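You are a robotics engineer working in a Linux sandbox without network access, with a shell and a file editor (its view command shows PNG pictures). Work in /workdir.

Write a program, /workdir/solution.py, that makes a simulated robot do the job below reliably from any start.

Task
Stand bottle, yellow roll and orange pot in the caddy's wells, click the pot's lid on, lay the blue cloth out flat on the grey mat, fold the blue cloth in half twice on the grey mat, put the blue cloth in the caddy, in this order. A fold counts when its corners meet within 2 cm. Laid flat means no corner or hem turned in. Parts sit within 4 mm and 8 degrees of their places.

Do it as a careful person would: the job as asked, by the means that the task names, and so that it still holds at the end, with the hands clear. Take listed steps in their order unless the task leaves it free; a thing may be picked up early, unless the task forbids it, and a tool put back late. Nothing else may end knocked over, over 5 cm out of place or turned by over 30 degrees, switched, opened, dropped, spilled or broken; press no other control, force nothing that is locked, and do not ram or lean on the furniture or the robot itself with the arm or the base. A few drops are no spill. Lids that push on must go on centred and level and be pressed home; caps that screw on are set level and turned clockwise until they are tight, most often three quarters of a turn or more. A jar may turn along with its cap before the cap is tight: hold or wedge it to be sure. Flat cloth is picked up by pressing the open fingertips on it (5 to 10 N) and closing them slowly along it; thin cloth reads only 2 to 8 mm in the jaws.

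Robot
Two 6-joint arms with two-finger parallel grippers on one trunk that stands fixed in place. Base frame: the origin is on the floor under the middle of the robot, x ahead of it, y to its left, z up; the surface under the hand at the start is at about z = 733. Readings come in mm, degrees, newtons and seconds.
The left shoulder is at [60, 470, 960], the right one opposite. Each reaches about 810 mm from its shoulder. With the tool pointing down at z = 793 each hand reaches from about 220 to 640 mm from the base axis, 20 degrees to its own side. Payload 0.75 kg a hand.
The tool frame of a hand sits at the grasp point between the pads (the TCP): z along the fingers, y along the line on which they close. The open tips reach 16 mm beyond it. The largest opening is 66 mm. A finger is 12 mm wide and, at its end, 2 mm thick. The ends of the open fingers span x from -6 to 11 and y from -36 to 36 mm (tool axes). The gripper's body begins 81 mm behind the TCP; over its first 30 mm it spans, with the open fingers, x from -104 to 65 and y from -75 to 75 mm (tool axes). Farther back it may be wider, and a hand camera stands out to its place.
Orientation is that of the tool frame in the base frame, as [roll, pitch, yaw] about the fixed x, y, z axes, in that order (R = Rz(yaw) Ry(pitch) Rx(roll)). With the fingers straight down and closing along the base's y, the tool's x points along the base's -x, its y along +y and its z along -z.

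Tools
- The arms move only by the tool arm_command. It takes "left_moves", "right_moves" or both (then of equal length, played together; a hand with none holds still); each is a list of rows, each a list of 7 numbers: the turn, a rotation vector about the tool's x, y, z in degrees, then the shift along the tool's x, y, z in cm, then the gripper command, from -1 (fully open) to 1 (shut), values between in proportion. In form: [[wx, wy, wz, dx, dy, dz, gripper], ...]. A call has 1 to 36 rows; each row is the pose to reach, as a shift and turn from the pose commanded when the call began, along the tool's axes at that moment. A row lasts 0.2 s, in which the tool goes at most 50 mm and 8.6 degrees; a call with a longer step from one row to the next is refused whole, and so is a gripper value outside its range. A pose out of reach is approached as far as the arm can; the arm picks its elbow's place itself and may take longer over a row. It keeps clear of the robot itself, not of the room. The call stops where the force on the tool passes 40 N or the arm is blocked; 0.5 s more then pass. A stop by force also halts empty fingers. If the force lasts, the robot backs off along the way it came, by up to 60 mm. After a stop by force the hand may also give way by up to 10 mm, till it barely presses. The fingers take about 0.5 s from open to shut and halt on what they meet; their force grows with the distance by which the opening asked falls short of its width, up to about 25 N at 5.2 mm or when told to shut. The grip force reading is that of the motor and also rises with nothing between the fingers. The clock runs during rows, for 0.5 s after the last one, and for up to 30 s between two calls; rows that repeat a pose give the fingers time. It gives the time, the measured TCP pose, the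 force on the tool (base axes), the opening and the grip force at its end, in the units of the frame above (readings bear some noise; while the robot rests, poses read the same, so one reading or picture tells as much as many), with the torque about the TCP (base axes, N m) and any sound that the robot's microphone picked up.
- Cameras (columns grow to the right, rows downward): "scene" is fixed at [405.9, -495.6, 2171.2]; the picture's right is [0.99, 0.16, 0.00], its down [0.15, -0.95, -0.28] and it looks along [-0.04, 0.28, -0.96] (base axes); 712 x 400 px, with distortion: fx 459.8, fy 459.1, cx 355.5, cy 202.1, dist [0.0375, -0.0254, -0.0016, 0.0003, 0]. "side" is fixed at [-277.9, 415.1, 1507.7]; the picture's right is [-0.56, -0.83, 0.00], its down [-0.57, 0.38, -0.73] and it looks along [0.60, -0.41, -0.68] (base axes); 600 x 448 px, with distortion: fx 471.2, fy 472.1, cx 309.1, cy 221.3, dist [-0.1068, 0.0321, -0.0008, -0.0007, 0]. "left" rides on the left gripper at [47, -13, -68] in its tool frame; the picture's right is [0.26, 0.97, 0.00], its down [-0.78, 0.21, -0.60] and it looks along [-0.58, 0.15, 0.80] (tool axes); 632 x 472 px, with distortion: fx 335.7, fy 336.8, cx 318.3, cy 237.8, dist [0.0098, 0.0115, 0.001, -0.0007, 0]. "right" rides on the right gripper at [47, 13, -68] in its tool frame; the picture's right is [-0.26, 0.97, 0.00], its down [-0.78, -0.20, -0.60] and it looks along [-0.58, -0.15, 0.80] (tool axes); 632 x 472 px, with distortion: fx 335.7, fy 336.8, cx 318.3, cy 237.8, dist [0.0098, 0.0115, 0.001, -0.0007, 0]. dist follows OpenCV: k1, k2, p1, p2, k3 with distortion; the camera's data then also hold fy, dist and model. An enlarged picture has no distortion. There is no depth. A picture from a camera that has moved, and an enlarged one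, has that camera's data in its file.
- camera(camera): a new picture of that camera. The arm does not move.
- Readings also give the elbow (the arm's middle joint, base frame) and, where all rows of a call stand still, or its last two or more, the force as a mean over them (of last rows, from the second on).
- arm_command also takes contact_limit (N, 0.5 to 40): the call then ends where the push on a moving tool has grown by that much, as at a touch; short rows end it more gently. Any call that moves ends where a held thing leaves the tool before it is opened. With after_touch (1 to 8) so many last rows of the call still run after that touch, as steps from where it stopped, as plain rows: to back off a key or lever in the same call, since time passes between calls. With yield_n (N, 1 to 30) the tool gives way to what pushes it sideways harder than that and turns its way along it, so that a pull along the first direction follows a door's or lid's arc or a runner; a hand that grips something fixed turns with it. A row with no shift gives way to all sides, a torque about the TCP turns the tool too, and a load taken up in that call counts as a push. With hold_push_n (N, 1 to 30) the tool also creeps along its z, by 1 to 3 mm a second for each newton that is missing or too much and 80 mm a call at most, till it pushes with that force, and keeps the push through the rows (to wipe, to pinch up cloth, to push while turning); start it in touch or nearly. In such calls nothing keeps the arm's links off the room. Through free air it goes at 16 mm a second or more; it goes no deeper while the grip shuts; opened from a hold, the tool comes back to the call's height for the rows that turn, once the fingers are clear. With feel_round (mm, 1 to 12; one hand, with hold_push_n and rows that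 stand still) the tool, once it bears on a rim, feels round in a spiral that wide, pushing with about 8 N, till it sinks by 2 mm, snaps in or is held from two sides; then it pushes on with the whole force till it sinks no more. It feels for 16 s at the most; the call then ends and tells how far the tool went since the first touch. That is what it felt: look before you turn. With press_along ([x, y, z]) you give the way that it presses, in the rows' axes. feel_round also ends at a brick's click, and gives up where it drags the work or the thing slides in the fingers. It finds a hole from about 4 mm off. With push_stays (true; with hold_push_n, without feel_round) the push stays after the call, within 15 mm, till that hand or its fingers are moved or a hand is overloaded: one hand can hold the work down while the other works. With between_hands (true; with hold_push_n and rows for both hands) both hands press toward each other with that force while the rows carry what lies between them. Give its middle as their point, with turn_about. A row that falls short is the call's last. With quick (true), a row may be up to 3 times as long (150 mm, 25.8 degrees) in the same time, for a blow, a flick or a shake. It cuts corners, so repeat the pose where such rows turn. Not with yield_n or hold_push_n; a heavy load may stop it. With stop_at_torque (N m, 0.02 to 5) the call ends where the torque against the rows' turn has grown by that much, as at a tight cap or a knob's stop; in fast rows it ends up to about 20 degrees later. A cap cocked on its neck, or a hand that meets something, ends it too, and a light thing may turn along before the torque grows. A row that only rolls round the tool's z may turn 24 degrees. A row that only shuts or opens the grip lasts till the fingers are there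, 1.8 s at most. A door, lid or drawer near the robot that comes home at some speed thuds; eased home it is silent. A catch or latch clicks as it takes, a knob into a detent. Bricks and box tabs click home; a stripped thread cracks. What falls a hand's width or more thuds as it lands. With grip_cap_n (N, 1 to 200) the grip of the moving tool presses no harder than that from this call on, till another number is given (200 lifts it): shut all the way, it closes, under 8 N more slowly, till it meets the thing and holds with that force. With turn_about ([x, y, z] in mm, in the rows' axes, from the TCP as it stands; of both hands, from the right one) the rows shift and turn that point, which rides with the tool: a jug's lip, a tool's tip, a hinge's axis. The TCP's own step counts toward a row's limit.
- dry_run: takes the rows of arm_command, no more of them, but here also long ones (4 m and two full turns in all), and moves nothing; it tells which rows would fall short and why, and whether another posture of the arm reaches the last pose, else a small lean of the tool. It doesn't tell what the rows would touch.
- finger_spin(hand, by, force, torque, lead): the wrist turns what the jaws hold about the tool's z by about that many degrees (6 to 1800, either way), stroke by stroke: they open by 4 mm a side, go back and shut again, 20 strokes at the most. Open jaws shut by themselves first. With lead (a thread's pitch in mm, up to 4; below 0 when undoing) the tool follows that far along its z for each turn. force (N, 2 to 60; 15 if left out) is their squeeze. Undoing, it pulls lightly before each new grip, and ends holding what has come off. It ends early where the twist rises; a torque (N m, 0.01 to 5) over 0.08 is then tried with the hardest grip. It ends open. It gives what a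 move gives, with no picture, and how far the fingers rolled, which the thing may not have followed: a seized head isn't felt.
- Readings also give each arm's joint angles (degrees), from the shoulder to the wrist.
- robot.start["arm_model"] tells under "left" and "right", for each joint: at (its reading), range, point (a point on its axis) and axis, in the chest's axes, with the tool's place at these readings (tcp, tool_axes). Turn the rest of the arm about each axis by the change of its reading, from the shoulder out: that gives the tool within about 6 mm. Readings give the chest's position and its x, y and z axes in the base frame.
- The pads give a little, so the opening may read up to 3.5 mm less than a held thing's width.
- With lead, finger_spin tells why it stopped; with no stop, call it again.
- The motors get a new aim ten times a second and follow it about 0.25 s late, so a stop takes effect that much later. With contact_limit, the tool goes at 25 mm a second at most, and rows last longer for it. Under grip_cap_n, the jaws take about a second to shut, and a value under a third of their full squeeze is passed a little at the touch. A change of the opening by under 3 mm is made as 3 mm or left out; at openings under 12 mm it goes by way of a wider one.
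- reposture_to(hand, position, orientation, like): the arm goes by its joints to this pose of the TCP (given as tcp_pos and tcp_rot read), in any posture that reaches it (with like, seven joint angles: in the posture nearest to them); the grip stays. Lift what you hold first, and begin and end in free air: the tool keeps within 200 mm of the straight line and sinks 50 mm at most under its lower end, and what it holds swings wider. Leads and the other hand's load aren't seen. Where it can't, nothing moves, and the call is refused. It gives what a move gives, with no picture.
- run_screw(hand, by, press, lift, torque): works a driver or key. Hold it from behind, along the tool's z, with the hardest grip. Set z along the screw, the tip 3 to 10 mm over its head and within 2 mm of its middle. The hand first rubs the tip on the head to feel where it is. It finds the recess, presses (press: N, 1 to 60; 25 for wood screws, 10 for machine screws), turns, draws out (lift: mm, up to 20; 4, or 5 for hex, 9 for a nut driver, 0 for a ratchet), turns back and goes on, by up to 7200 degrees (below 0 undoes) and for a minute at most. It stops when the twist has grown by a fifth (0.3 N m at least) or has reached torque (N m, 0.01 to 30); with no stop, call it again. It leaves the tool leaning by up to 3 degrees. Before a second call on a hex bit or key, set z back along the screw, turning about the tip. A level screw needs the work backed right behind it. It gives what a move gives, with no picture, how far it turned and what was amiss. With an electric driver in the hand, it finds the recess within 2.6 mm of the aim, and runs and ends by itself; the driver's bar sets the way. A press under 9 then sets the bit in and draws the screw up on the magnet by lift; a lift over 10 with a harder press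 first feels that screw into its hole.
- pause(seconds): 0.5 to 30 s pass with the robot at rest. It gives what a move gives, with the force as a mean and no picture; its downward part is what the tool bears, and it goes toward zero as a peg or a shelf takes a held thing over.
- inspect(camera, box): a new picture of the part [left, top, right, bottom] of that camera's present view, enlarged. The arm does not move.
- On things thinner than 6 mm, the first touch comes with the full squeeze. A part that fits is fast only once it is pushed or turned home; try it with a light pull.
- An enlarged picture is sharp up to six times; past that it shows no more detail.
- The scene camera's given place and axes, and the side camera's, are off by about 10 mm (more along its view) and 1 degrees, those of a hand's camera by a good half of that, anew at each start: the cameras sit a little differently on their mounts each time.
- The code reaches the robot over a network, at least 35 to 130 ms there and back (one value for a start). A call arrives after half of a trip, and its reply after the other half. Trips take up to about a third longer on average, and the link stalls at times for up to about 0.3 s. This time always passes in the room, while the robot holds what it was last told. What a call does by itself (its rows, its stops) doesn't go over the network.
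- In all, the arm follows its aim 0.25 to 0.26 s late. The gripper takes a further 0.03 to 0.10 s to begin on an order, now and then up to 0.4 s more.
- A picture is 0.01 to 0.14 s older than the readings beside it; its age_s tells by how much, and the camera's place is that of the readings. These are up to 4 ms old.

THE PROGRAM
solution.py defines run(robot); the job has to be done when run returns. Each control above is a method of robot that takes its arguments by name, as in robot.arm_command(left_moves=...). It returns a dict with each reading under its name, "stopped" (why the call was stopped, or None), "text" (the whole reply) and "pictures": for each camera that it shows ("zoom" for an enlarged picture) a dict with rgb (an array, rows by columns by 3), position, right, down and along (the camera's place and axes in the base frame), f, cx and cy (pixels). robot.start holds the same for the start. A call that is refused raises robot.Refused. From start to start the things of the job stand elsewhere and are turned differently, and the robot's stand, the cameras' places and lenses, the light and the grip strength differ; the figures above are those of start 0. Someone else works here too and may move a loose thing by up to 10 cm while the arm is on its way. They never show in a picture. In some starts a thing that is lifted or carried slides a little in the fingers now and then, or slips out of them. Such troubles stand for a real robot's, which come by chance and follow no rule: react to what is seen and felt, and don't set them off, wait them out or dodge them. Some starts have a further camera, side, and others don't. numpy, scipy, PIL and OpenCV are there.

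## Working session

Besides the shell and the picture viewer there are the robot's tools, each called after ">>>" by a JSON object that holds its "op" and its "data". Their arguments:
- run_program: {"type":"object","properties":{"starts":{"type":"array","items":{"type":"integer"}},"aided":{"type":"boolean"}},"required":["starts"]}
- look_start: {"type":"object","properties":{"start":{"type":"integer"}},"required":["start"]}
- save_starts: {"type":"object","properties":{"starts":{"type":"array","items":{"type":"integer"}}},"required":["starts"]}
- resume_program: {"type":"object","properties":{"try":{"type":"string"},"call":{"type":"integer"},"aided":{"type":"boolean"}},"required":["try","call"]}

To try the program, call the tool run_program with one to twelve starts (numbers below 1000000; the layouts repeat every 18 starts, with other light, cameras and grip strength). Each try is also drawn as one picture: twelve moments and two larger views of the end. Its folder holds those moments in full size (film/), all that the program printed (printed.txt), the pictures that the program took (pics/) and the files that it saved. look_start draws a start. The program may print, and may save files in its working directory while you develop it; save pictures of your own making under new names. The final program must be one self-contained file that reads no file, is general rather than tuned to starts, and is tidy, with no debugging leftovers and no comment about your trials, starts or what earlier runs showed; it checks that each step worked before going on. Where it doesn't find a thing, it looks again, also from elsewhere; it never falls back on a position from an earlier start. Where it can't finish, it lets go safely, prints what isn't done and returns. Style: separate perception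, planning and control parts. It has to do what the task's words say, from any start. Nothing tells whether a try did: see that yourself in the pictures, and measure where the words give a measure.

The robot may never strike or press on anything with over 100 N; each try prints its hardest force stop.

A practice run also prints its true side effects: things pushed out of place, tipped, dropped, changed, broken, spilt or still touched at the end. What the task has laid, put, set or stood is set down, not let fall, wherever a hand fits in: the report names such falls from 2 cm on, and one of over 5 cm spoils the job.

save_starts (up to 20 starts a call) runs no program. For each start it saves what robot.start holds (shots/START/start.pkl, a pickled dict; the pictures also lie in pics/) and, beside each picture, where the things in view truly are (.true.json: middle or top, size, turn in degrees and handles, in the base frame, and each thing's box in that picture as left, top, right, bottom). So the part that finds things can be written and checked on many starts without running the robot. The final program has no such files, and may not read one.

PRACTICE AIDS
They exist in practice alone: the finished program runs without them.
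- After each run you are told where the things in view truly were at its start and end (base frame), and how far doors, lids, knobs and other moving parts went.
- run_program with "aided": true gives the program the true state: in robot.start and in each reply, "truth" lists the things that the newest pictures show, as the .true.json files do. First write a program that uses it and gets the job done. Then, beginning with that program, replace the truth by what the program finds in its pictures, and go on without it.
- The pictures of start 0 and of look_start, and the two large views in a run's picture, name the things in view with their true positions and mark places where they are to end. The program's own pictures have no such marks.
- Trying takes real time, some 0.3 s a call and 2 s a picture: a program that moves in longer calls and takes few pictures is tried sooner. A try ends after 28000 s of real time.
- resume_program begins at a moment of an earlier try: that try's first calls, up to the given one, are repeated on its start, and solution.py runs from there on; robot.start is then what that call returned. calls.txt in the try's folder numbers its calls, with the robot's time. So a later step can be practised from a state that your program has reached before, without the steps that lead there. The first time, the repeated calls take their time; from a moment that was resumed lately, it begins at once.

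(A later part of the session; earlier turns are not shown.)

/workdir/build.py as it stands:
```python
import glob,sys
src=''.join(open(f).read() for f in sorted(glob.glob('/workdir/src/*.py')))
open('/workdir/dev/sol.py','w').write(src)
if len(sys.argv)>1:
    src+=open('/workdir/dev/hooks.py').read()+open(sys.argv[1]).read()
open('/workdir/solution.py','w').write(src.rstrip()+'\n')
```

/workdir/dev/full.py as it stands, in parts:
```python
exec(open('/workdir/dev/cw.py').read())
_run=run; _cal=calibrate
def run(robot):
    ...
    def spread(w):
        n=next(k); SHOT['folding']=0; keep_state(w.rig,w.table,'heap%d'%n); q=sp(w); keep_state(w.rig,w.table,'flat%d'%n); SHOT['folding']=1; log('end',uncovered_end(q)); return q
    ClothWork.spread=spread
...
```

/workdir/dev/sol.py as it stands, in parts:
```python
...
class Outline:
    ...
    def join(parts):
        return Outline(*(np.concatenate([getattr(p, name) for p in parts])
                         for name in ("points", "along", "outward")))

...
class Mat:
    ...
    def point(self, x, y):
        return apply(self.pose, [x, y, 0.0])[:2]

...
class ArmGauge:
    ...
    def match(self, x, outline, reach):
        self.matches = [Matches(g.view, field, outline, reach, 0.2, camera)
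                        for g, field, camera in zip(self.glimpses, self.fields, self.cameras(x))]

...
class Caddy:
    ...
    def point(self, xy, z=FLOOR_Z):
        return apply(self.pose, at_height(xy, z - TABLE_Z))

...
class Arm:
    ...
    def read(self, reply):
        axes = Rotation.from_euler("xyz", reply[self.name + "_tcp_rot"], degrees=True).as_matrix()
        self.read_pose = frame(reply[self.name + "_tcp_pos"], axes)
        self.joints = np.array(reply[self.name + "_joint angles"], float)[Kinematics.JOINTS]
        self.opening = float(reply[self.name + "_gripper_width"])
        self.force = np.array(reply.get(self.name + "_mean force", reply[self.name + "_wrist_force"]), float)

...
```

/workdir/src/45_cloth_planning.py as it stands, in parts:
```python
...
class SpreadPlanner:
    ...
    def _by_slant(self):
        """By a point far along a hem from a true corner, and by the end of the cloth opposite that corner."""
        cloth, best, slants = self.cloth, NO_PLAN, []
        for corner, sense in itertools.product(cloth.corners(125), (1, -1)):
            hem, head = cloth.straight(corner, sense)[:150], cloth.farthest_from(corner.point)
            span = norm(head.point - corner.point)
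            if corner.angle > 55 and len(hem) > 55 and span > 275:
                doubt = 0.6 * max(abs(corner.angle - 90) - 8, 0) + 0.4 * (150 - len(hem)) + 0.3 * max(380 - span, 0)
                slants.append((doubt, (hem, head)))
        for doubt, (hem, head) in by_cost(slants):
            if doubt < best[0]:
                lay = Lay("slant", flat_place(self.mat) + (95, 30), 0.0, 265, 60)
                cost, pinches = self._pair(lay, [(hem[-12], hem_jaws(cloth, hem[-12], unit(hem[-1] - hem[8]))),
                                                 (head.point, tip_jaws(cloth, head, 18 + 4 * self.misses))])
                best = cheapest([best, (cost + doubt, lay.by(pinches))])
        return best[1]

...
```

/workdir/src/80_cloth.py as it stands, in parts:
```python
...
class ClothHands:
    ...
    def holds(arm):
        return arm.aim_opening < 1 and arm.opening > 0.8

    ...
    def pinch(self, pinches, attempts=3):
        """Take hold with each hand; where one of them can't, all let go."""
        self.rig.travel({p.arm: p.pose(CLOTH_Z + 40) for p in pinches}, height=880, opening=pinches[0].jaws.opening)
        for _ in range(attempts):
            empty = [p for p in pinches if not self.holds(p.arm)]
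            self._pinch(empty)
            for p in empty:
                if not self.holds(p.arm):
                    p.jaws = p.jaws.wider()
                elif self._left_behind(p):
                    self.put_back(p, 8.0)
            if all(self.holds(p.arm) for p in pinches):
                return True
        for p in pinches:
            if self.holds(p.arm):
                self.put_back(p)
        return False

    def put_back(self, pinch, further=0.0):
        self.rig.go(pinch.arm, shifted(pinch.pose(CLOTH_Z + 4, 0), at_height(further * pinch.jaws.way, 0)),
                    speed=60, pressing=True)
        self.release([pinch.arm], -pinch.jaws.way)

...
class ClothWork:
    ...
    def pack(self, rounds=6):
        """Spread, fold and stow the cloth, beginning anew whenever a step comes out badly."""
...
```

```bash
cd /workdir; cat src/40_planning.py; sed -n 1,110p src/70_parts.py
```

```text
# =============================================================================
# Planning: room for the hands
# =============================================================================

WALL_BEYOND_MAT = 35.0
# The gripper's rail, the box on its front, its camera and the wrist, in tool axes.
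HAND_BOXES = np.array([((-32, 32), (-75, 75), (-115, -78)), ((-126, -32), (-32, 32), (-150, -90)),
                       ((32, 73), (-30, 30), (-100, -56)), ((-45, 45), (-45, 45), (-230, -111))], float)
HAND_BODY = np.concatenate([box_points(*box, 30) for box in HAND_BOXES])


def finger_points(opening):
    return np.array([[x, side * (opening / 2 + y), z] for side in (1, -1)
                     for z, x0, x1, y0, y1 in FINGER_SECTIONS for x in (x0, x1) for y in (y0, y1)])


def room_between(poses):
    """The gap between the bodies of two hands."""
    if len(poses) < 2:
        return np.inf
    points = np.concatenate([apply(inverse(a) @ b, HAND_BODY) for a, b in itertools.permutations(poses)])[:, None]
    return np.linalg.norm(points - np.clip(points, HAND_BOXES[..., 0], HAND_BOXES[..., 1]), axis=2).min()


def trunk_clearance(pose):
    """How far the hand is in front of the room that the robot keeps round its stand."""
    body = apply(pose, HAND_BODY)
    return (body[:, 0] - 185 + 0.8 * np.maximum(body[:, 2] - 860, 0)).min()


class Obstacles:
    """What stands on the table, as upright posts (x, y, radius, top), and the wall behind it."""

    def __init__(self, mat, posts=()):
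        self.mat, self.posts = mat, np.array([(0, 0, 0, 0), *posts], float)

    def clearance(self, points):
        beside = np.linalg.norm(points[:, None, :2] - self.posts[:, :2], axis=2) - self.posts[:, 2]
        return min(np.maximum(beside, points[:, 2:] - self.posts[:, 3]).min(), self.wall_clearance(points))

    def wall_clearance(self, points):
        return MAT_SIDE / 2 + WALL_BEYOND_MAT - self.mat.local(points)[:, 0].max()

    def hand_clearance(self, pose, opening):
        body = apply(pose, HAND_BODY)
        return min(self.clearance(np.concatenate([body, apply(pose, finger_points(opening))])),
                   body[:, 2].min() - MAT_Z)

    def top(self, xy, radius):
        """The highest thing within the radius of each point of the plan."""
        near = np.linalg.norm(xy[..., None, :] - self.posts[:, :2], axis=-1) < self.posts[:, 2] + radius
        return np.where(near, self.posts[:, 3], MAT_Z).max(-1, initial=MAT_Z)

    def low_way(self, start, goal, radius, leg=45.0):
        """Stops on a way from start to goal that passes over as little as it can, at the heights to clear."""
        share = np.linspace(0, 1, 17)[:, None]
        vias = np.concatenate([[[(start + goal[:2]) / 2]], plan_grid((270, -460), (620, 470), 25).reshape(-1, 1, 2)])
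        ways = np.concatenate([start + share[:-1] * (vias - start), vias + share * (goal[:2] - vias)], 1)
        steps = np.linalg.norm(np.diff(ways, axis=1, prepend=ways[:, :1]), axis=2)
        ends = np.minimum(np.linalg.norm(ways - start, axis=2), np.linalg.norm(ways - goal[:2], axis=2))
        tops = np.array([self.top(way, radius + np.minimum(3 + 0.5 * end, 22)[:, None]) for way, end in zip(ways, ends)])
        best = (steps * (1 + (tops - MAT_Z) / 6)).sum(1).argmin()
        gone, tops = np.cumsum(steps[best]), tops[best]
        tops[-1] = max(tops[-1], goal[2])
        stops = np.linspace(0, gone[-1], 2 + int(gone[-1] / leg))
        return np.array([[*(np.interp(stop, gone, ways[best, :, k]) for k in (0, 1)),
                          tops[np.abs(gone - stop) < stops[1] + 5].max()] for stop in stops])

    def free_spot(self, near, radius):
        """The nearest place of the plan where a part stands clear of all else, wholly on the mat or wholly off it."""
        spots = (near + plan_grid((-200, -200), (201, 201), 8)).reshape(-1, 2)
        local = self.mat.local(spots)
        free = (self.top(spots, radius + 30) == MAT_Z) & (np.abs(np.abs(local).max(1) - MAT_SIDE / 2) > radius + 4)
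        free &= (spots[:, 0] > 275) & (local[:, 0] < 120) & (np.abs(local[:, 1]) < 430)
        return spots[(np.linalg.norm(spots - near, axis=1) + 1000 * ~free).argmin()]

    def raised(self, pose, opening, room=8.0):
        """The hand's pose, lifted till the hand clears what stands on the table."""
        wanted = min(room, self.hand_clearance(shifted(pose, 150 * UP), opening) - 0.1)
        while self.hand_clearance(pose, opening) < wanted:
            pose = shifted(pose, 5 * UP)
        return pose


def within_reach(arm, pose, slack=8.0):
    """The pose, drawn towards the shoulder if the arm is too short for it."""
    lack = slack - arm.kinematics.slack(pose)
    return shifted(pose, -max(lack, 0.0) * unit(arm.kinematics.shoulder_to_wrist(pose)))


# =============================================================================
# Planning: taking and placing the round parts
# =============================================================================

def part_opening(part):
    return min(part.grip_width + 24.0, FULL_OPENING)


def grasp_pose(part, pose, yaw, lean):
    """The hand's pose on the part, leaning by so many degrees along its yaw."""
    hand = hand_pose(apply(pose, part.grip_height * UP), yaw, lean * heading(yaw))
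    return shifted(hand, -hand[:3, :3] @ PADS)


def best_yaw(arm, part, foot, lean, obstacles, opening, facing):
    """The cost and the yaw of the roomiest hold on the part standing at foot."""
    azimuth, best = arm.kinematics.azimuth(foot), (np.inf, None)
    for yaw in azimuth + np.arange(-150.0, 151.0, 10.0):
        pose = grasp_pose(part, frame(foot), yaw, lean)
        if arm.kinematics.reaches(pose) and arm.kinematics.reaches(shifted(pose, 40 * UP), 4):
            room = obstacles.hand_clearance(pose, opening)
            cost = 0.4 * max(0.0, 17 - room) ** 2 + 0.03 * abs(yaw - azimuth) + 0.08 * abs(wrap(yaw - facing))
            if room > 2 and cost < best[0]:
                best = (cost, yaw)
    return best


def plan_transfer(arm, part, foot, goal, obstacles, facing=None):
    """The hand's yaw for taking the part, its lean, and its yaw at the goal; None if the arm can't do it."""
    best, broadside = (np.inf, None), bearing(goal - foot) + 90
    for lean in (0, 6, 12, 18, 25, 32):
        if lean < best[0]:
            taking = best_yaw(arm, part, foot, lean, obstacles, part_opening(part), broadside)
            placing = best_yaw(arm, part, goal, lean, obstacles, part.grip_width + 10,
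                               broadside if facing is None else facing)
            if lean + taking[0] + placing[0] < best[0]:
                best = (lean + taking[0] + placing[0], (taking[1], lean, placing[1]))
    return best[1]


def plan_righting(arm, part, pose, obstacles):
    """Yaw and lean for taking a lying part, half way to the lean that will stand it up; None if the arm can't."""
    along = bearing(pose[:2, 2])
    for yaw, lean in ((along, -38), (along + 180, 38), (along, -28), (along + 180, 28)):
        hand = grasp_pose(part, pose, yaw, lean)
        if arm.kinematics.reaches(hand) and obstacles.hand_clearance(hand, part_opening(part)) > 0:
            return yaw, lean, None
    return None


def relay_spot(mat, obstacles):
    """A free place on the mat that both arms reach."""
    spots = np.array([mat.point(x, y) for x, y in plan_grid((-140, -140), (0, 141), 10).reshape(-1, 2)])
    spots = spots[obstacles.top(spots, 75) == MAT_Z]
    if not len(spots):
        raise Failure("there is no room on the mat to pass a part from hand to hand")
    return at_height(spots[np.linalg.norm(spots - [335, 0], axis=1).argmin()], MAT_Z)


class Hold:
    """A part in a hand."""

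    def __init__(self, arm, part, pose):
        self.arm, self.part, self.grip = arm, part, inverse(arm.pose) @ pose
        self.first_grip = self.grip

    @property
    def pose(self):
        return self.arm.pose @ self.grip

    @property
    def foot(self):
        return self.pose[:3, 3]

    @property
    def lost(self):
        return self.arm.opening < 0.4 * self.part.grip_width

    @property
    def loose(self):
        """Whether the part has slid or swung too far to be trusted."""
        swung = math.degrees(math.acos(min(1.0, self.grip[:3, 2] @ self.first_grip[:3, 2])))
        at_pads = [apply(inverse(grip), PADS) for grip in (self.grip, self.first_grip)]
        return swung > 12 or norm(at_pads[0][:2]) > 6 or abs(at_pads[0][2] - at_pads[1][2]) > 8

    def hand_for(self, foot, yaw):
        """The hand's pose that has the part upright with its foot at the point."""
        axes = hand_pose(foot, yaw)[:3, :3]
        axes = swing(axes @ self.grip[:3, 2], UP) @ axes
        return frame(foot - axes @ self.grip[:3, 3], axes)


def righting_yaw(hold, spot, obstacles):
    """The yaw nearest to the present one at which the hand can stand its part on the spot."""
    arm = hold.arm
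    now = yaw_and_lean(arm.aim)[0]
    for turn in sorted(range(-180, 180, 10), key=abs):
        pose = hold.hand_for(spot, now + turn)
        if arm.kinematics.reaches(pose) and obstacles.hand_clearance(pose, arm.opening + 20) > 4:
            return now + turn
    return now


# =============================================================================
# Control: keeping track of the table
# =============================================================================

class Table:
    """Where the things were last seen."""

    def __init__(self, rig, mat):
        self.rig, self.mat = rig, mat
        self.caddy, self.parts, self.cloth_posts = None, {}, []
        far = mat.centre[0] + MAT_SIDE / 2 + WALL_BEYOND_MAT
        self.zones = [((220, mat.centre[1] + y0), (far, mat.centre[1] + y1))
                      for y0, y1 in ((120, 500), (-220, 200), (-620, -140))]

    @property
    def stowed(self):
        return self.caddy.stowed if self.caddy else []

    def floor(self, xy):
        return np.where(self.caddy.covers(xy), FLOOR_Z, self.mat.floor(xy))

    def zone_view(self, zone, camera):
        (x0, y0), (x1, y1) = zone
        return self.rig.close_up(box_points((x0, x1), (y0, y1), (TABLE_Z, 830), 1000), camera)

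    def survey(self):
        """With the arms out of the way, find the caddy, the parts that are in it and the others."""
        park(self.rig)
        views, self.parts = [], {}
        for camera in self.rig.fixed_views:
            views += [(self.zone_view(zone, camera), zone) for zone in self.zones]
            if camera == "scene":
                self._note_caddy(views)
                self.note_cloth(*views[0])
            unsure = [part for part in self.stowed if find_seated(views[2][0], part, self.caddy.seat(part)) is None]
            for part in PARTS:
                if part not in self.parts and (part not in self.stowed or part in unsure):
                    self._note_part(part, views[-3:])
            if all(part in self.parts or part in self.stowed for part in PARTS):
                break

    def _note_caddy(self, views):
        for view, zone in views[::-1]:
            caddy = find_caddy(view, *zone, self.stowed)
            if caddy:
                self.caddy = caddy
                return
        raise Failure("the caddy was not found")

    def _note_part(self, part, views):
        def best(lying):
            finds = [find_part(view, part, (low[0], max(low[1], self.mat.centre[1] - 490)), high, self.floor, lying)
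                     for view, (low, high) in views]
            return max(finds, key=lambda find: find[0])

        share, pose = best(False)
        if share < 0.75 and part is not LID:
            share, pose = max((share, pose), best(True), key=lambda find: find[0])
        if share > SEEN:
            if norm((pose[:3, 3] - self.caddy.seat(part))[:2]) < 8 and part is not LID:
                self.stowed.extend({part} - set(self.stowed))
            elif part not in self.stowed or (share > 0.7 and norm((pose[:3, 3] - self.caddy.seat(part))[:2]) > 45):
                self.parts[part] = pose
                self.caddy.stowed = [other for other in self.stowed if other is not part]

    def note_cloth(self, view, zone):
        blue, grid = plan_image(view, colour_field(view, "blue"), *zone, 5.0, 745.0)
        cloth = ndimage.binary_opening(blue > 0.5, iterations=4)
        self.cloth_posts = [(*xy, 20, 790) for xy in grid[::4, ::4][cloth[::4, ::4]]]

    def obstacles(self, without=None):
        walls = Outline.polygon(TRAY_CENTRE + rectangle(TRAY_HALF, TRAY_HALF), 0, 18).points
        posts = self.cloth_posts + [(*self.caddy.point(xy)[:2], 7, RIM_Z) for xy in walls]
        for part in PARTS:
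            posts.append((*self.caddy.seat(part)[:2], part.radius + 4, RIM_Z))
            pose = frame(self.caddy.seat(part)) if part in self.stowed else self.parts.get(part)
            if part is not without and pose is not None:
                top = part.hull(pose)[:, 2].max()
                posts += [(*apply(pose, UP * z)[:2], part.radius, top) for z in np.linspace(0, part.height, 4)]
        return Obstacles(self.mat, posts)

    def refit_caddy(self, view, hold):
        """Take the caddy's place from a hand camera's picture; False if that doesn't show it there."""
        for part in self.stowed:
            view.hide(part.hull(frame(self.caddy.seat(part))), margin=4)
        view.hide(hold.part.hull(hold.pose), margin=2)
        caddy, share = self.caddy.fitted(view, least_seen=0.12)
        if share > 0.45:
            self.caddy = caddy
        return share > 0.45

    def follow_caddy(self):
        """With the arms out of the way, keep up with the caddy's place, though the cloth may cover some of it."""
        view = self.zone_view(self.zones[2], "scene")
        caddy, share = self.caddy.fitted(view)
        self.caddy = caddy if share > 0.6 else find_caddy(view, *self.zones[2], self.stowed) or self.caddy

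    def caddy_stayed(self):
        """Whether a fixed camera shows the caddy where it was, though an arm may hide some of it."""
        for camera in self.rig.fixed_views:
            caddy, share = self.caddy.fitted(self.zone_view(self.zones[2], camera))
            if share > 0.3 and norm(caddy.seat(POT) - self.caddy.seat(POT)) < 5:
                return True
        return False


# =============================================================================
# Control: putting the round parts in the caddy
# =============================================================================
```

```bash
cd /workdir; python3 - <<'P'
import re
p='src/80_cloth.py'; s=open(p).read()
s=s.replace('''        for p in pinches:
            if self.holds(p.arm):
                self.put_back(p)
        return False
''','''        for p in pinches:
            self.put_back(p)
        return False
''')
open(p,'w').write(s)
p='src/45_cloth_planning.py'; s=open(p).read()
s=s.replace('''            if corner.angle > 55 and len(hem) > 55 and span > 275:
''','''            trailed = self.kinds[-1] != "tip" or corner.point[1] < head.point[1]
            if trailed and corner.angle > 55 and len(hem) > 55 and span > 275:
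''')
open(p,'w').write(s)
p='dev/full.py'; s=open(p).read()
s=s.replace("q=sp(w);","q=sp(w,TURNS);").replace("_run=run; _cal=calibrate","_run=run; _cal=calibrate; TURNS=11; ROUNDS=1; ClothWork.pack.__defaults__=(ROUNDS,)")
open(p,'w').write(s)
P
python3 build.py; cd dev; python3 t50.py tip 071_start19:390 071_start19:407 071_start19:424 071_start23:421 071_start31:411 071_start34:585; cp ../pics/m.png ../pics/m1.png;  python3 t50.py - 071_start19:372 071_start22:398 071_start23:404 071_start24:374 071_start27:349 071_start31:393; cd ..; python3 -c "
import cv2,numpy as np
cv2.imwrite('pics/m.png',np.vstack([cv2.imread('pics/m1.png'),cv2.imread('pics/m.png')]))"; python3 build.py dev/full.py
```

```text
(no output)
```

View /workdir/pics/m.png

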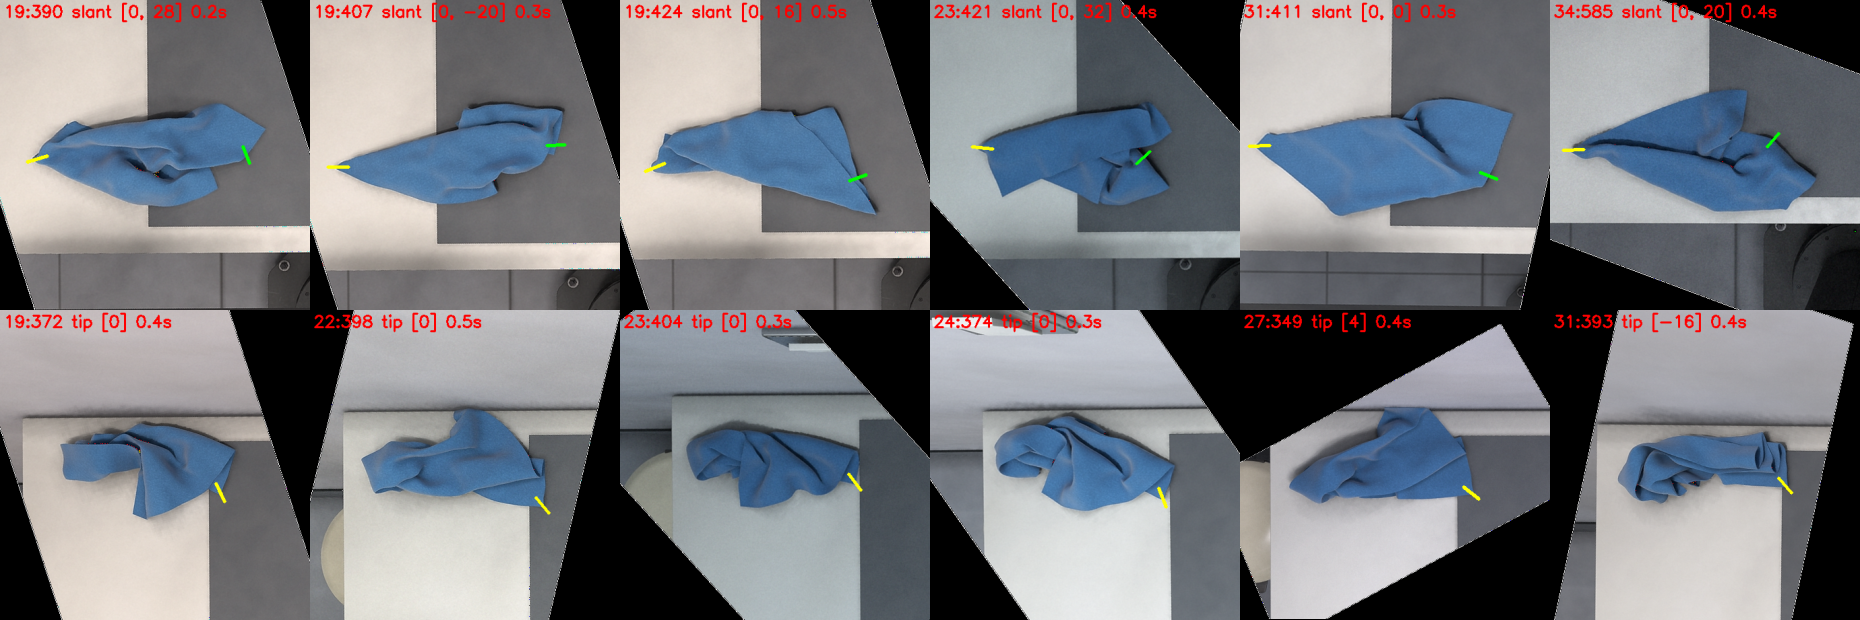

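>>> {"op": "run_program", "data": {"starts": [36,37,38,39,40,41,42,43,44,45,46,47], "aided": true}}

```text
start 36: the program ran to its end; ended at 683 s after 553 calls; force stops 3, the hardest at 45 N; side effects: none; picture: runs/078_start36/film.png
truly, at the start (base frame, mm): caddy middle [440.0, -356.0, 745.0], turned -39.0 degrees; small cleaner bottle middle [367.0, 453.0, 782.0], turned 39.0 degrees; bag roll middle [440.0, 281.0, 772.0], turned -80.0 degrees; shard pot middle [304.0, 262.0, 760.0], turned 79.0 degrees; shard pot lid middle [317.0, 370.0, 743.0], turned 5.0 degrees; blue cloth middle [590.0, 281.0, 747.0], its own corners [[586.0, 360.0, 731.0], [590.0, 276.0, 731.0], [605.0, 131.0, 734.0], [511.0, 255.0, 731.0]], 25% lying open; grey mat top [425.0, 29.0, 733.0], turned -90.0 degrees; caddy top [418.0, -383.0, 734.0], turned -39.0 degrees
truly, at the end (base frame, mm): caddy middle [441.0, -355.0, 745.0], turned -39.0 degrees; small cleaner bottle middle [447.0, -234.0, 786.0], turned -74.0 degrees; bag roll middle [562.0, -327.0, 776.0], turned 11.0 degrees; shard pot middle [506.0, -283.0, 764.0], turned -136.0 degrees; shard pot lid middle [506.0, -283.0, 801.0], turned -144.0 degrees; blue cloth middle [402.0, 43.0, 737.0], its own corners [[502.0, 209.0, 734.0], [540.0, -79.0, 736.0], [286.0, -103.0, 730.0], [430.0, 138.0, 745.0]], 69% lying open; grey mat top [425.0, 29.0, 733.0], turned -90.0 degrees; caddy top [419.0, -383.0, 734.0], turned -39.0 degrees; blue tablet carton middle [218.0, -555.0, 738.0], turned 3.0 degrees
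truly, parts that move: white order box left lid wing turns from 90 (shut) to 0 (open) degrees: 0 at the start, 0 to 0 on the way, 0 at the end

start 37: the program ran to its end; ended at 619 s after 492 calls; force stops 0; side effects: none; picture: runs/078_start37/film.png
truly, at the start (base frame, mm): caddy middle [465.0, -335.0, 745.0], turned 50.0 degrees; small cleaner bottle middle [307.0, 428.0, 782.0], turned 63.0 degrees; bag roll middle [372.0, 295.0, 772.0], turned 105.0 degrees; shard pot middle [396.0, 381.0, 760.0], turned -47.0 degrees; shard pot lid middle [486.0, 285.0, 743.0], turned 111.0 degrees; blue cloth middle [630.0, 315.0, 751.0], its own corners [[656.0, 418.0, 731.0], [650.0, 329.0, 731.0], [580.0, 196.0, 734.0], [552.0, 329.0, 731.0]], 26% lying open; grey mat top [475.0, 29.0, 733.0], turned -90.0 degrees; caddy top [491.0, -358.0, 734.0], turned 50.0 degrees
truly, at the end (base frame, mm): caddy middle [464.0, -334.0, 745.0], turned 50.0 degrees; small cleaner bottle middle [343.0, -324.0, 786.0], turned 81.0 degrees; bag roll middle [439.0, -212.0, 776.0], turned -11.0 degrees; shard pot middle [394.0, -266.0, 764.0], turned -149.0 degrees; shard pot lid middle [394.0, -266.0, 801.0], turned 45.0 degrees; blue cloth middle [389.0, 11.0, 740.0], its own corners [[451.0, 83.0, 735.0], [449.0, 85.0, 734.0], [428.0, 88.0, 743.0], [454.0, 90.0, 734.0]], 27% lying open; grey mat top [475.0, 29.0, 733.0], turned -90.0 degrees; caddy top [491.0, -357.0, 734.0], turned 50.0 degrees; blue tablet carton middle [268.0, -555.0, 738.0], turned 3.0 degrees
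truly, parts that move: white order box left back ear turns from 90 (shut) to 0 (open) degrees: 0 at the start, 0 to 0 on the way, 0 at the end; white order box left lid wing turns from 90 (shut) to 0 (open) degrees: 0 at the start, 0 to 0 on the way, 0 at the end; white order box left side turns from 90 (shut) to 0 (open) degrees: 0 at the start, 0 to 0 on the way, 0 at the end

start 38: the program ran to its end; ended at 627 s after 523 calls; force stops 0; side effects: none; picture: runs/078_start38/film.png
truly, at the start (base frame, mm): caddy middle [476.0, -285.0, 745.0], turned 93.0 degrees; small cleaner bottle middle [351.0, 305.0, 782.0], turned 11.0 degrees; bag roll middle [495.0, 276.0, 772.0], turned 150.0 degrees; shard pot middle [299.0, 460.0, 760.0], turned 9.0 degrees; shard pot lid middle [477.0, 379.0, 743.0], turned 96.0 degrees; blue cloth middle [643.0, 373.0, 747.0], its own corners [[682.0, 446.0, 731.0], [636.0, 381.0, 731.0], [554.0, 298.0, 731.0], [687.0, 349.0, 731.0]], 20% lying open; grey mat top [475.0, 29.0, 733.0], turned -90.0 degrees; caddy top [511.0, -283.0, 734.0], turned 93.0 degrees
truly, at the end (base frame, mm): caddy middle [477.0, -283.0, 745.0], turned 93.0 degrees; small cleaner bottle middle [383.0, -359.0, 786.0], turned 51.0 degrees; bag roll middle [376.0, -211.0, 776.0], turned 84.0 degrees; shard pot middle [378.0, -282.0, 764.0], turned -49.0 degrees; shard pot lid middle [378.0, -282.0, 801.0], turned 89.0 degrees; blue cloth middle [409.0, 72.0, 735.0], its own corners [[480.0, -77.0, 736.0], [480.0, 212.0, 738.0], [473.0, 222.0, 737.0], [477.0, -67.0, 748.0]], 50% lying open; grey mat top [475.0, 29.0, 733.0], turned -90.0 degrees; caddy top [512.0, -282.0, 734.0], turned 93.0 degrees; blue tablet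 carton middle [268.0, -555.0, 738.0], turned 3.0 degrees
truly, parts that move: white order box left side turns from 90 (shut) to 0 (open) degrees: 0 at the start, 0 to 0 on the way, 0 at the end; white order box lid turns from 90 (shut) to 0 (open) degrees: -0 at the start, -0 to -0 on the way, -0 at the end; white order box back wall turns from 90 (shut) to 0 (open) degrees: -0 at the start, -0 to -0 on the way, -0 at the end; white order box lid flap turns from 90 (shut) to 0 (open) degrees: 0 at the start, 0 to 0 on the way, 0 at the end; white order box left lid wing turns from 90 (shut) to 0 (open) degrees: 0 at the start, 0 to 0 on the way, 0 at the end; white order box left back ear turns from 90 (shut) to 0 (open) degrees: 0 at the start, 0 to 0 on the way, 0 at the end

start 39: the program ran to its end; ended at 759 s after 593 calls; force stops 0; side effects: none; picture: runs/078_start39/film.png
truly, at the start (base frame, mm): caddy middle [462.0, -341.0, 745.0], turned -133.0 degrees; small cleaner bottle middle [471.0, 261.0, 782.0], turned -78.0 degrees; bag roll middle [298.0, 237.0, 772.0], turned 122.0 degrees; shard pot middle [369.0, 391.0, 760.0], turned -113.0 degrees; shard pot lid middle [316.0, 305.0, 743.0], turned 77.0 degrees; blue cloth middle [629.0, 347.0, 747.0], its own corners [[653.0, 430.0, 731.0], [608.0, 376.0, 731.0], [589.0, 213.0, 734.0], [548.0, 328.0, 731.0]], 23% lying open; grey mat top [475.0, 29.0, 733.0], turned -90.0 degrees; caddy top [437.0, -317.0, 734.0], turned -133.0 degrees
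truly, at the end (base frame, mm): caddy middle [463.0, -341.0, 745.0], turned -133.0 degrees; small cleaner bottle middle [584.0, -356.0, 786.0], turned 42.0 degrees; bag roll middle [482.0, -464.0, 776.0], turned -178.0 degrees; shard pot middle [530.0, -412.0, 764.0], turned -4.0 degrees; shard pot lid middle [530.0, -412.0, 801.0], turned 177.0 degrees; blue cloth middle [431.0, 186.0, 736.0], its own corners [[398.0, 396.0, 747.0], [346.0, 134.0, 738.0], [566.0, 18.0, 745.0], [299.0, 132.0, 734.0]], 54% lying open; grey mat top [475.0, 29.0, 733.0], turned -90.0 degrees; caddy top [437.0, -317.0, 734.0], turned -133.0 degrees; blue tablet carton middle [268.0, -555.0, 738.0], turned 3.0 degrees
truly, parts that move: white order box left lid wing turns from 90 (shut) to 0 (open) degrees: 0 at the start, 0 to 0 on the way, 0 at the end; white order box left back ear turns from 90 (shut) to 0 (open) degrees: 0 at the start, 0 to 0 on the way, 0 at the end; white order box left side turns from 90 (shut) to 0 (open) degrees: 0 at the start, 0 to 0 on the way, 0 at the end; white order box lid flap turns from 90 (shut) to 0 (open) degrees: 0 at the start, 0 to 0 on the way, 0 at the end; white order box lid turns from 90 (shut) to 0 (open) degrees: -0 at the start, -0 to -0 on the way, -0 at the end; white order box back wall turns from 90 (shut) to 0 (open) degrees: -0 at the start, -0 to -0 on the way, -0 at the end

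start 40: the program ran to its end; ended at 721 s after 586 calls; force stops 0; side effects: none; picture: runs/078_start40/film.png
truly, at the start (base frame, mm): caddy middle [445.0, -421.0, 745.0], turned 124.0 degrees; small cleaner bottle middle [378.0, 152.0, 782.0], turned -74.0 degrees; bag roll middle [413.0, 332.0, 772.0], turned -99.0 degrees; shard pot middle [305.0, 357.0, 760.0], turned 19.0 degrees; shard pot lid middle [272.0, 181.0, 743.0], turned -93.0 degrees; blue cloth middle [563.0, 232.0, 749.0], its own corners [[578.0, 329.0, 731.0], [577.0, 238.0, 731.0], [502.0, 91.0, 734.0], [646.0, 225.0, 732.0]], 27% lying open; grey mat top [425.0, -71.0, 733.0], turned -90.0 degrees; caddy top [474.0, -402.0, 734.0], turned 124.0 degrees
truly, at the end (base frame, mm): caddy middle [445.0, -421.0, 745.0], turned 124.0 degrees; small cleaner bottle middle [404.0, -534.0, 786.0], turned -1.0 degrees; bag roll middle [320.0, -411.0, 776.0], turned -117.0 degrees; shard pot middle [360.0, -471.0, 764.0], turned -17.0 degrees; shard pot lid middle [360.0, -471.0, 801.0], turned -71.0 degrees; blue cloth middle [466.0, -394.0, 738.0], its own corners [[484.0, -303.0, 755.0], [458.0, -299.0, 745.0], [451.0, -303.0, 756.0], [456.0, -305.0, 760.0]], 28% lying open; grey mat top [425.0, -71.0, 733.0], turned -90.0 degrees; caddy top [474.0, -401.0, 734.0], turned 124.0 degrees
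truly, parts that move: white order box left back ear turns from 90 (shut) to 0 (open) degrees: 0 at the start, 0 to 0 on the way, 0 at the end; white order box left lid wing turns from 90 (shut) to 0 (open) degrees: 0 at the start, 0 to 0 on the way, 0 at the end; white order box left side turns from 90 (shut) to 0 (open) degrees: 0 at the start, 0 to 0 on the way, 0 at the end; white order box left front ear turns from 90 (shut) to 0 (open) degrees: -0 at the start, -0 to -0 on the way, -0 at the end; white order box lid turns from 90 (shut) to 0 (open) degrees: -0 at the start, -0 to -0 on the way, -0 at the end; white order box back wall turns from 90 (shut) to 0 (open) degrees: -0 at the start, -0 to -0 on the way, -0 at the end; white order box lid flap turns from 90 (shut) to 0 (open) degrees: 0 at the start, 0 to 0 on the way, 0 at the end

start 41: the program ran to its end; ended at 371 s after 395 calls; force stops 0; side effects: none; picture: runs/078_start41/film.png
truly, at the start (base frame, mm): caddy middle [443.0, -340.0, 745.0], turned -152.0 degrees; small cleaner bottle middle [368.0, 323.0, 782.0], turned 13.0 degrees; bag roll middle [274.0, 260.0, 772.0], turned -113.0 degrees; shard pot middle [482.0, 295.0, 760.0], turned 32.0 degrees; shard pot lid middle [417.0, 432.0, 743.0], turned 141.0 degrees; blue cloth middle [603.0, 363.0, 748.0], its own corners [[628.0, 449.0, 731.0], [596.0, 362.0, 731.0], [563.0, 220.0, 731.0], [533.0, 391.0, 733.0]], 24% lying open; caddy top [426.0, -309.0, 734.0], turned -152.0 degrees
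truly, at the end (base frame, mm): caddy middle [443.0, -340.0, 745.0], turned -152.0 degrees; small cleaner bottle middle [552.0, -393.0, 786.0], turned 139.0 degrees; bag roll middle [422.0, -462.0, 776.0], turned -63.0 degrees; shard pot middle [484.0, -430.0, 764.0], turned 46.0 degrees; shard pot lid middle [484.0, -430.0, 801.0], turned -135.0 degrees; blue cloth middle [603.0, 363.0, 748.0], its own corners [[628.0, 449.0, 731.0], [596.0, 362.0, 731.0], [563.0, 220.0, 731.0], [533.0, 391.0, 733.0]], 24% lying open; grey mat top [475.0, 29.0, 733.0], turned -90.0 degrees; caddy top [427.0, -309.0, 734.0], turned -152.0 degrees
truly, parts that move: white order box left lid wing turns from 90 (shut) to 0 (open) degrees: 0 at the start, 0 to 0 on the way, 0 at the end; white order box lid flap turns from 90 (shut) to 0 (open) degrees: 0 at the start, 0 to 0 on the way, 0 at the end; white order box lid turns from 90 (shut) to 0 (open) degrees: -0 at the start, -0 to -0 on the way, -0 at the end; white order box left side turns from 90 (shut) to 0 (open) degrees: 0 at the start, 0 to 0 on the way, 0 at the end; white order box right lid wing turns from 90 (shut) to 0 (open) degrees: 0 at the start, 0 to 0 on the way, 0 at the end

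start 42: the program ran to its end; ended at 753 s after 581 calls; force stops 0; side effects: none; picture: runs/078_start42/film.png
truly, at the start (base frame, mm): caddy middle [488.0, -302.0, 745.0], turned 7.0 degrees; small cleaner bottle middle [296.0, 445.0, 782.0], turned 167.0 degrees; bag roll middle [469.0, 248.0, 772.0], turned -91.0 degrees; shard pot middle [319.0, 368.0, 760.0], turned -128.0 degrees; shard pot lid middle [351.0, 276.0, 743.0], turned 54.0 degrees; blue cloth middle [628.0, 352.0, 748.0], its own corners [[654.0, 428.0, 731.0], [614.0, 365.0, 731.0], [560.0, 223.0, 731.0], [575.0, 404.0, 733.0]], 27% lying open; grey mat top [475.0, 29.0, 733.0], turned -90.0 degrees; caddy top [492.0, -337.0, 734.0], turned 7.0 degrees
truly, at the end (base frame, mm): caddy middle [486.0, -301.0, 745.0], turned 7.0 degrees; small cleaner bottle middle [404.0, -212.0, 786.0], turned 131.0 degrees; bag roll middle [550.0, -194.0, 776.0], turned 96.0 degrees; shard pot middle [479.0, -203.0, 764.0], turned 8.0 degrees; shard pot lid middle [479.0, -203.0, 801.0], turned -78.0 degrees; blue cloth middle [383.0, -29.0, 739.0], its own corners [[447.0, -94.0, 741.0], [439.0, -105.0, 734.0], [441.0, -107.0, 750.0], [445.0, -111.0, 744.0]], 27% lying open; grey mat top [475.0, 29.0, 733.0], turned -90.0 degrees; caddy top [491.0, -335.0, 734.0], turned 7.0 degrees

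start 43: the program ran to its end; ended at 674 s after 570 calls; force stops 0; side effects: none; picture: runs/078_start43/film.png
truly, at the start (base frame, mm): caddy middle [450.0, -379.0, 745.0], turned 107.0 degrees; small cleaner bottle middle [421.0, 279.0, 782.0], turned -87.0 degrees; bag roll middle [489.0, 310.0, 772.0], turned -141.0 degrees; shard pot middle [323.0, 382.0, 760.0], turned -32.0 degrees; shard pot lid middle [498.0, 399.0, 743.0], turned -85.0 degrees; blue cloth middle [612.0, 394.0, 746.0], its own corners [[612.0, 476.0, 731.0], [638.0, 412.0, 731.0], [619.0, 249.0, 731.0], [534.0, 389.0, 731.0]], 25% lying open; grey mat top [475.0, 29.0, 733.0], turned -90.0 degrees; caddy top [483.0, -369.0, 734.0], turned 107.0 degrees
truly, at the end (base frame, mm): caddy middle [451.0, -379.0, 745.0], turned 107.0 degrees; small cleaner bottle middle [377.0, -475.0, 786.0], turned -30.0 degrees; bag roll middle [335.0, -333.0, 776.0], turned 177.0 degrees; shard pot middle [356.0, -401.0, 764.0], turned -70.0 degrees; shard pot lid middle [356.0, -401.0, 801.0], turned -82.0 degrees; blue cloth middle [496.0, -368.0, 739.0], its own corners [[553.0, -293.0, 743.0], [565.0, -310.0, 749.0], [556.0, -290.0, 738.0], [556.0, -287.0, 743.0]], 27% lying open; grey mat top [475.0, 29.0, 733.0], turned -90.0 degrees; caddy top [484.0, -369.0, 734.0], turned 107.0 degrees; blue tablet carton middle [268.0, -555.0, 738.0], turned 3.0 degrees
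truly, parts that move: white order box left back ear turns from 90 (shut) to 0 (open) degrees: 0 at the start, 0 to 0 on the way, 0 at the end; white order box left side turns from 90 (shut) to 0 (open) degrees: 0 at the start, 0 to 0 on the way, 0 at the end; white order box left lid wing turns from 90 (shut) to 0 (open) degrees: 0 at the start, 0 to 0 on the way, 0 at the end; white order box left front ear turns from 90 (shut) to 0 (open) degrees: -0 at the start, -0 to -0 on the way, -0 at the end; white order box back wall turns from 90 (shut) to 0 (open) degrees: -0 at the start, -0 to -0 on the way, -0 at the end; white order box lid turns from 90 (shut) to 0 (open) degrees: -0 at the start, -0 to -0 on the way, -0 at the end; white order box lid flap turns from 90 (shut) to 0 (open) degrees: 0 at the start, 0 to 0 on the way, 0 at the end

start 44: the program ran to its end; ended at 627 s after 492 calls; force stops 0; side effects: none; picture: runs/078_start44/film.png
truly, at the start (base frame, mm): caddy middle [516.0, -335.0, 745.0], turned 37.0 degrees; small cleaner bottle middle [411.0, 319.0, 782.0], turned 70.0 degrees; bag roll middle [332.0, 289.0, 772.0], turned -10.0 degrees; shard pot middle [301.0, 433.0, 760.0], turned -74.0 degrees; shard pot lid middle [456.0, 411.0, 743.0], turned -1.0 degrees; blue cloth middle [657.0, 312.0, 744.0], its own corners [[666.0, 401.0, 731.0], [626.0, 335.0, 731.0], [616.0, 170.0, 734.0], [688.0, 309.0, 752.0]], 21% lying open; grey mat top [475.0, 29.0, 733.0], turned -90.0 degrees; caddy top [537.0, -363.0, 734.0], turned 37.0 degrees
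truly, at the end (base frame, mm): caddy middle [514.0, -334.0, 745.0], turned 37.0 degrees; small cleaner bottle middle [397.0, -299.0, 786.0], turned 52.0 degrees; bag roll middle [515.0, -209.0, 776.0], turned -153.0 degrees; shard pot middle [459.0, -253.0, 764.0], turned 162.0 degrees; shard pot lid middle [459.0, -253.0, 801.0], turned -85.0 degrees; blue cloth middle [406.0, 58.0, 735.0], its own corners [[460.0, -98.0, 737.0], [494.0, 189.0, 737.0], [487.0, 203.0, 737.0], [464.0, -85.0, 745.0]], 52% lying open; grey mat top [475.0, 29.0, 733.0], turned -90.0 degrees; caddy top [536.0, -362.0, 734.0], turned 37.0 degrees
truly, parts that move: white order box left back ear turns from 90 (shut) to 0 (open) degrees: 0 at the start, 0 to 0 on the way, 0 at the end; white order box left side turns from 90 (shut) to 0 (open) degrees: 0 at the start, 0 to 0 on the way, 0 at the end; white order box left lid wing turns from 90 (shut) to 0 (open) degrees: 0 at the start, 0 to 0 on the way, 0 at the end

start 45: the program ran to its end; ended at 772 s after 604 calls; force stops 0; side effects: none; picture: runs/078_start45/film.png
truly, at the start (base frame, mm): caddy middle [385.0, -305.0, 745.0], turned -6.0 degrees; small cleaner bottle middle [314.0, 318.0, 782.0], turned -67.0 degrees; bag roll middle [297.0, 413.0, 772.0], turned 147.0 degrees; shard pot middle [380.0, 427.0, 760.0], turned 14.0 degrees; shard pot lid middle [409.0, 301.0, 743.0], turned 12.0 degrees; blue cloth middle [613.0, 333.0, 749.0], its own corners [[615.0, 435.0, 731.0], [637.0, 342.0, 731.0], [573.0, 189.0, 734.0], [699.0, 319.0, 760.0]], 29% lying open; grey mat top [475.0, 29.0, 733.0], turned -90.0 degrees; caddy top [382.0, -340.0, 734.0], turned -6.0 degrees
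truly, at the end (base frame, mm): caddy middle [385.0, -304.0, 745.0], turned -6.0 degrees; small cleaner bottle middle [323.0, -200.0, 786.0], turned -159.0 degrees; bag roll middle [471.0, -214.0, 776.0], turned -68.0 degrees; shard pot middle [400.0, -207.0, 764.0], turned 178.0 degrees; shard pot lid middle [400.0, -207.0, 801.0], turned -114.0 degrees; blue cloth middle [399.0, 54.0, 735.0], its own corners [[460.0, -99.0, 735.0], [473.0, 194.0, 734.0], [470.0, 200.0, 738.0], [473.0, -83.0, 734.0]], 51% lying open; grey mat top [475.0, 29.0, 733.0], turned -90.0 degrees; caddy top [381.0, -339.0, 734.0], turned -6.0 degrees; blue tablet carton middle [268.0, -555.0, 738.0], turned 3.0 degrees

start 46: the program ran to its end; ended at 738 s after 608 calls; force stops 0; side effects: none; picture: runs/078_start46/film.png
truly, at the start (base frame, mm): caddy middle [449.0, -357.0, 745.0], turned 177.0 degrees; small cleaner bottle middle [409.0, 275.0, 782.0], turned -179.0 degrees; bag roll middle [437.0, 219.0, 772.0], turned 149.0 degrees; shard pot middle [292.0, 337.0, 760.0], turned 146.0 degrees; shard pot lid middle [422.0, 394.0, 743.0], turned 111.0 degrees; blue cloth middle [578.0, 315.0, 750.0], its own corners [[568.0, 399.0, 731.0], [606.0, 342.0, 731.0], [582.0, 167.0, 731.0], [588.0, 350.0, 773.0]], 21% lying open; grey mat top [425.0, -21.0, 733.0], turned -90.0 degrees; caddy top [451.0, -322.0, 734.0], turned 177.0 degrees
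truly, at the end (base frame, mm): caddy middle [450.0, -357.0, 745.0], turned 177.0 degrees; small cleaner bottle middle [517.0, -458.0, 786.0], turned -50.0 degrees; bag roll middle [368.0, -450.0, 776.0], turned 177.0 degrees; shard pot middle [440.0, -454.0, 764.0], turned 158.0 degrees; shard pot lid middle [440.0, -454.0, 801.0], turned 162.0 degrees; blue cloth middle [362.0, -15.0, 739.0], its own corners [[421.0, 52.0, 750.0], [420.0, 62.0, 737.0], [418.0, 65.0, 736.0], [408.0, 69.0, 743.0]], 27% lying open; grey mat top [425.0, -21.0, 733.0], turned -90.0 degrees; caddy top [452.0, -322.0, 734.0], turned 177.0 degrees
truly, parts that move: white order box left lid wing turns from 90 (shut) to 0 (open) degrees: 0 at the start, 0 to 0 on the way, 0 at the end; white order box left back ear turns from 90 (shut) to 0 (open) degrees: 0 at the start, 0 to 0 on the way, 0 at the end; white order box lid flap turns from 90 (shut) to 0 (open) degrees: 0 at the start, 0 to 0 on the way, 0 at the end; white order box lid turns from 90 (shut) to 0 (open) degrees: -0 at the start, -0 to -0 on the way, -0 at the end; white order box left side turns from 90 (shut) to 0 (open) degrees: 0 at the start, 0 to 0 on the way, 0 at the end; white order box left front ear turns from 90 (shut) to 0 (open) degrees: -0 at the start, -0 to -0 on the way, -0 at the end; white order box back wall turns from 90 (shut) to 0 (open) degrees: -0 at the start, -0 to -0 on the way, -0 at the end

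start 47: the program ran to its end; ended at 818 s after 634 calls; force stops 0; side effects: none; picture: runs/078_start47/film.png
truly, at the start (base frame, mm): caddy middle [456.0, -300.0, 745.0], turned -69.0 degrees; small cleaner bottle middle [308.0, 293.0, 782.0], turned 23.0 degrees; bag roll middle [374.0, 262.0, 772.0], turned -48.0 degrees; shard pot middle [438.0, 352.0, 760.0], turned -113.0 degrees; shard pot lid middle [332.0, 414.0, 743.0], turned 70.0 degrees; blue cloth middle [600.0, 350.0, 747.0], its own corners [[641.0, 427.0, 731.0], [631.0, 338.0, 731.0], [510.0, 241.0, 731.0], [695.0, 286.0, 731.0]], 26% lying open; grey mat top [475.0, 29.0, 733.0], turned -90.0 degrees; caddy top [423.0, -313.0, 734.0], turned -69.0 degrees
truly, at the end (base frame, mm): caddy middle [459.0, -300.0, 745.0], turned -69.0 degrees; small cleaner bottle middle [525.0, -199.0, 786.0], turned -129.0 degrees; bag roll middle [579.0, -337.0, 776.0], turned 63.0 degrees; shard pot middle [552.0, -271.0, 764.0], turned 11.0 degrees; shard pot lid middle [552.0, -271.0, 801.0], turned -154.0 degrees; blue cloth middle [450.0, 44.0, 735.0], its own corners [[596.0, 191.0, 734.0], [310.0, 178.0, 760.0], [306.0, -107.0, 741.0], [598.0, -88.0, 746.0]], 98% lying open; grey mat top [475.0, 29.0, 733.0], turned -90.0 degrees; caddy top [427.0, -313.0, 734.0], turned -69.0 degrees
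```

```bash
cd /workdir; cat > seq.sh <<'E'
# one line per run: spread values and turns
for d in runs/$1_start*; do echo -n "${d#*start}: "; bash sp.sh $d | python3 -c "
import sys,re
o=[]
for l in sys.stdin:
    m=re.match(r'(\d+) \S+/(\d\.\d+)',l.strip())
    if m:
        k=re.search(r'>(\S+)',l); o.append(m.group(2)[1:]+(k.group(1).replace('side','S').replace('slan','sl').replace('tip','t') if k else '')+('!' if 'LOST' in l else ''))
print(' '.join(o))"; echo "    $(grep -h -E 'Stopped|packed' $d/log.txt | cut -c1-70) $(tail -n1 $d/log.txt)"; done
E
bash seq.sh 078
```

```text
36: .24t .24t .59sl .58S+! .00S- .99S+ .99S-! .00S+ .00 .57! .69
    553 Stopped: the cloth would not stay neatly folded. Not in the caddy  END 553 1095
37: .24t .56sl .42sl .58S+ .00 .38 .51 .51 .18 .25
    492 Stopped: the cloth would not stay neatly folded. Not in the caddy  END 492 1042
38: .18t .35t .50t .51t .36sl .60S+ .99S-! .00 .37 .51
    523 Stopped: the cloth would not stay neatly folded. Not in the caddy  END 523 1091
39: .23t .49sl! .60S+ .99S- .00S+ .01S- .00S+ .00S- .00S-! .00S+ .99t
    592 Stopped: the cloth could not be laid flat. Not in the caddy as ask END 593 1221
40: .27t .44sl .72S+ .71S+ .01 .35 .51 .51 .17 .26 .26 .27 .27
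    586 Stopped: the cloth would not stay neatly folded. Not in the caddy  END 586 1140
41: 
    395 Stopped: list index out of range. Not in the caddy as asked: cloth END 395 583
42: .26t .26t .43t .45sl .46sl .52S+ .01 .40 .51 .51 .17 .26
    581 Stopped: the cloth would not stay neatly folded. Not in the caddy  END 581 1202
43: .25t! .52sl .56S+ .97S- .99 .41 .50 .51 .19 .26 .25 .27 .27
    570 The caddy is packed END 570 1175
44: .21t .22t .40sl .47sl .54S+ .00 .39
    491 Stopped: the cloth would not stay neatly folded. Not in the caddy  END 492 1009
45: .30t .43sl .56S+ .57S+ .99S- .00 .40 .50
    604 Stopped: the cloth would not stay neatly folded. Not in the caddy  END 604 1114
46: .20t .19t .19t .40t .59sl .46S+ .95S-! .00 .37 .51 .51 .17 .26
    608 Stopped: the cloth would not stay neatly folded. Not in the caddy  END 608 1147
47: .25t! .46sl .48S+ .88S- .88S- .95S- .96sl .67S+ .88S- .97S- .98S+
    633 Stopped: the cloth could not be laid flat. Not in the caddy as ask END 634 1312
```

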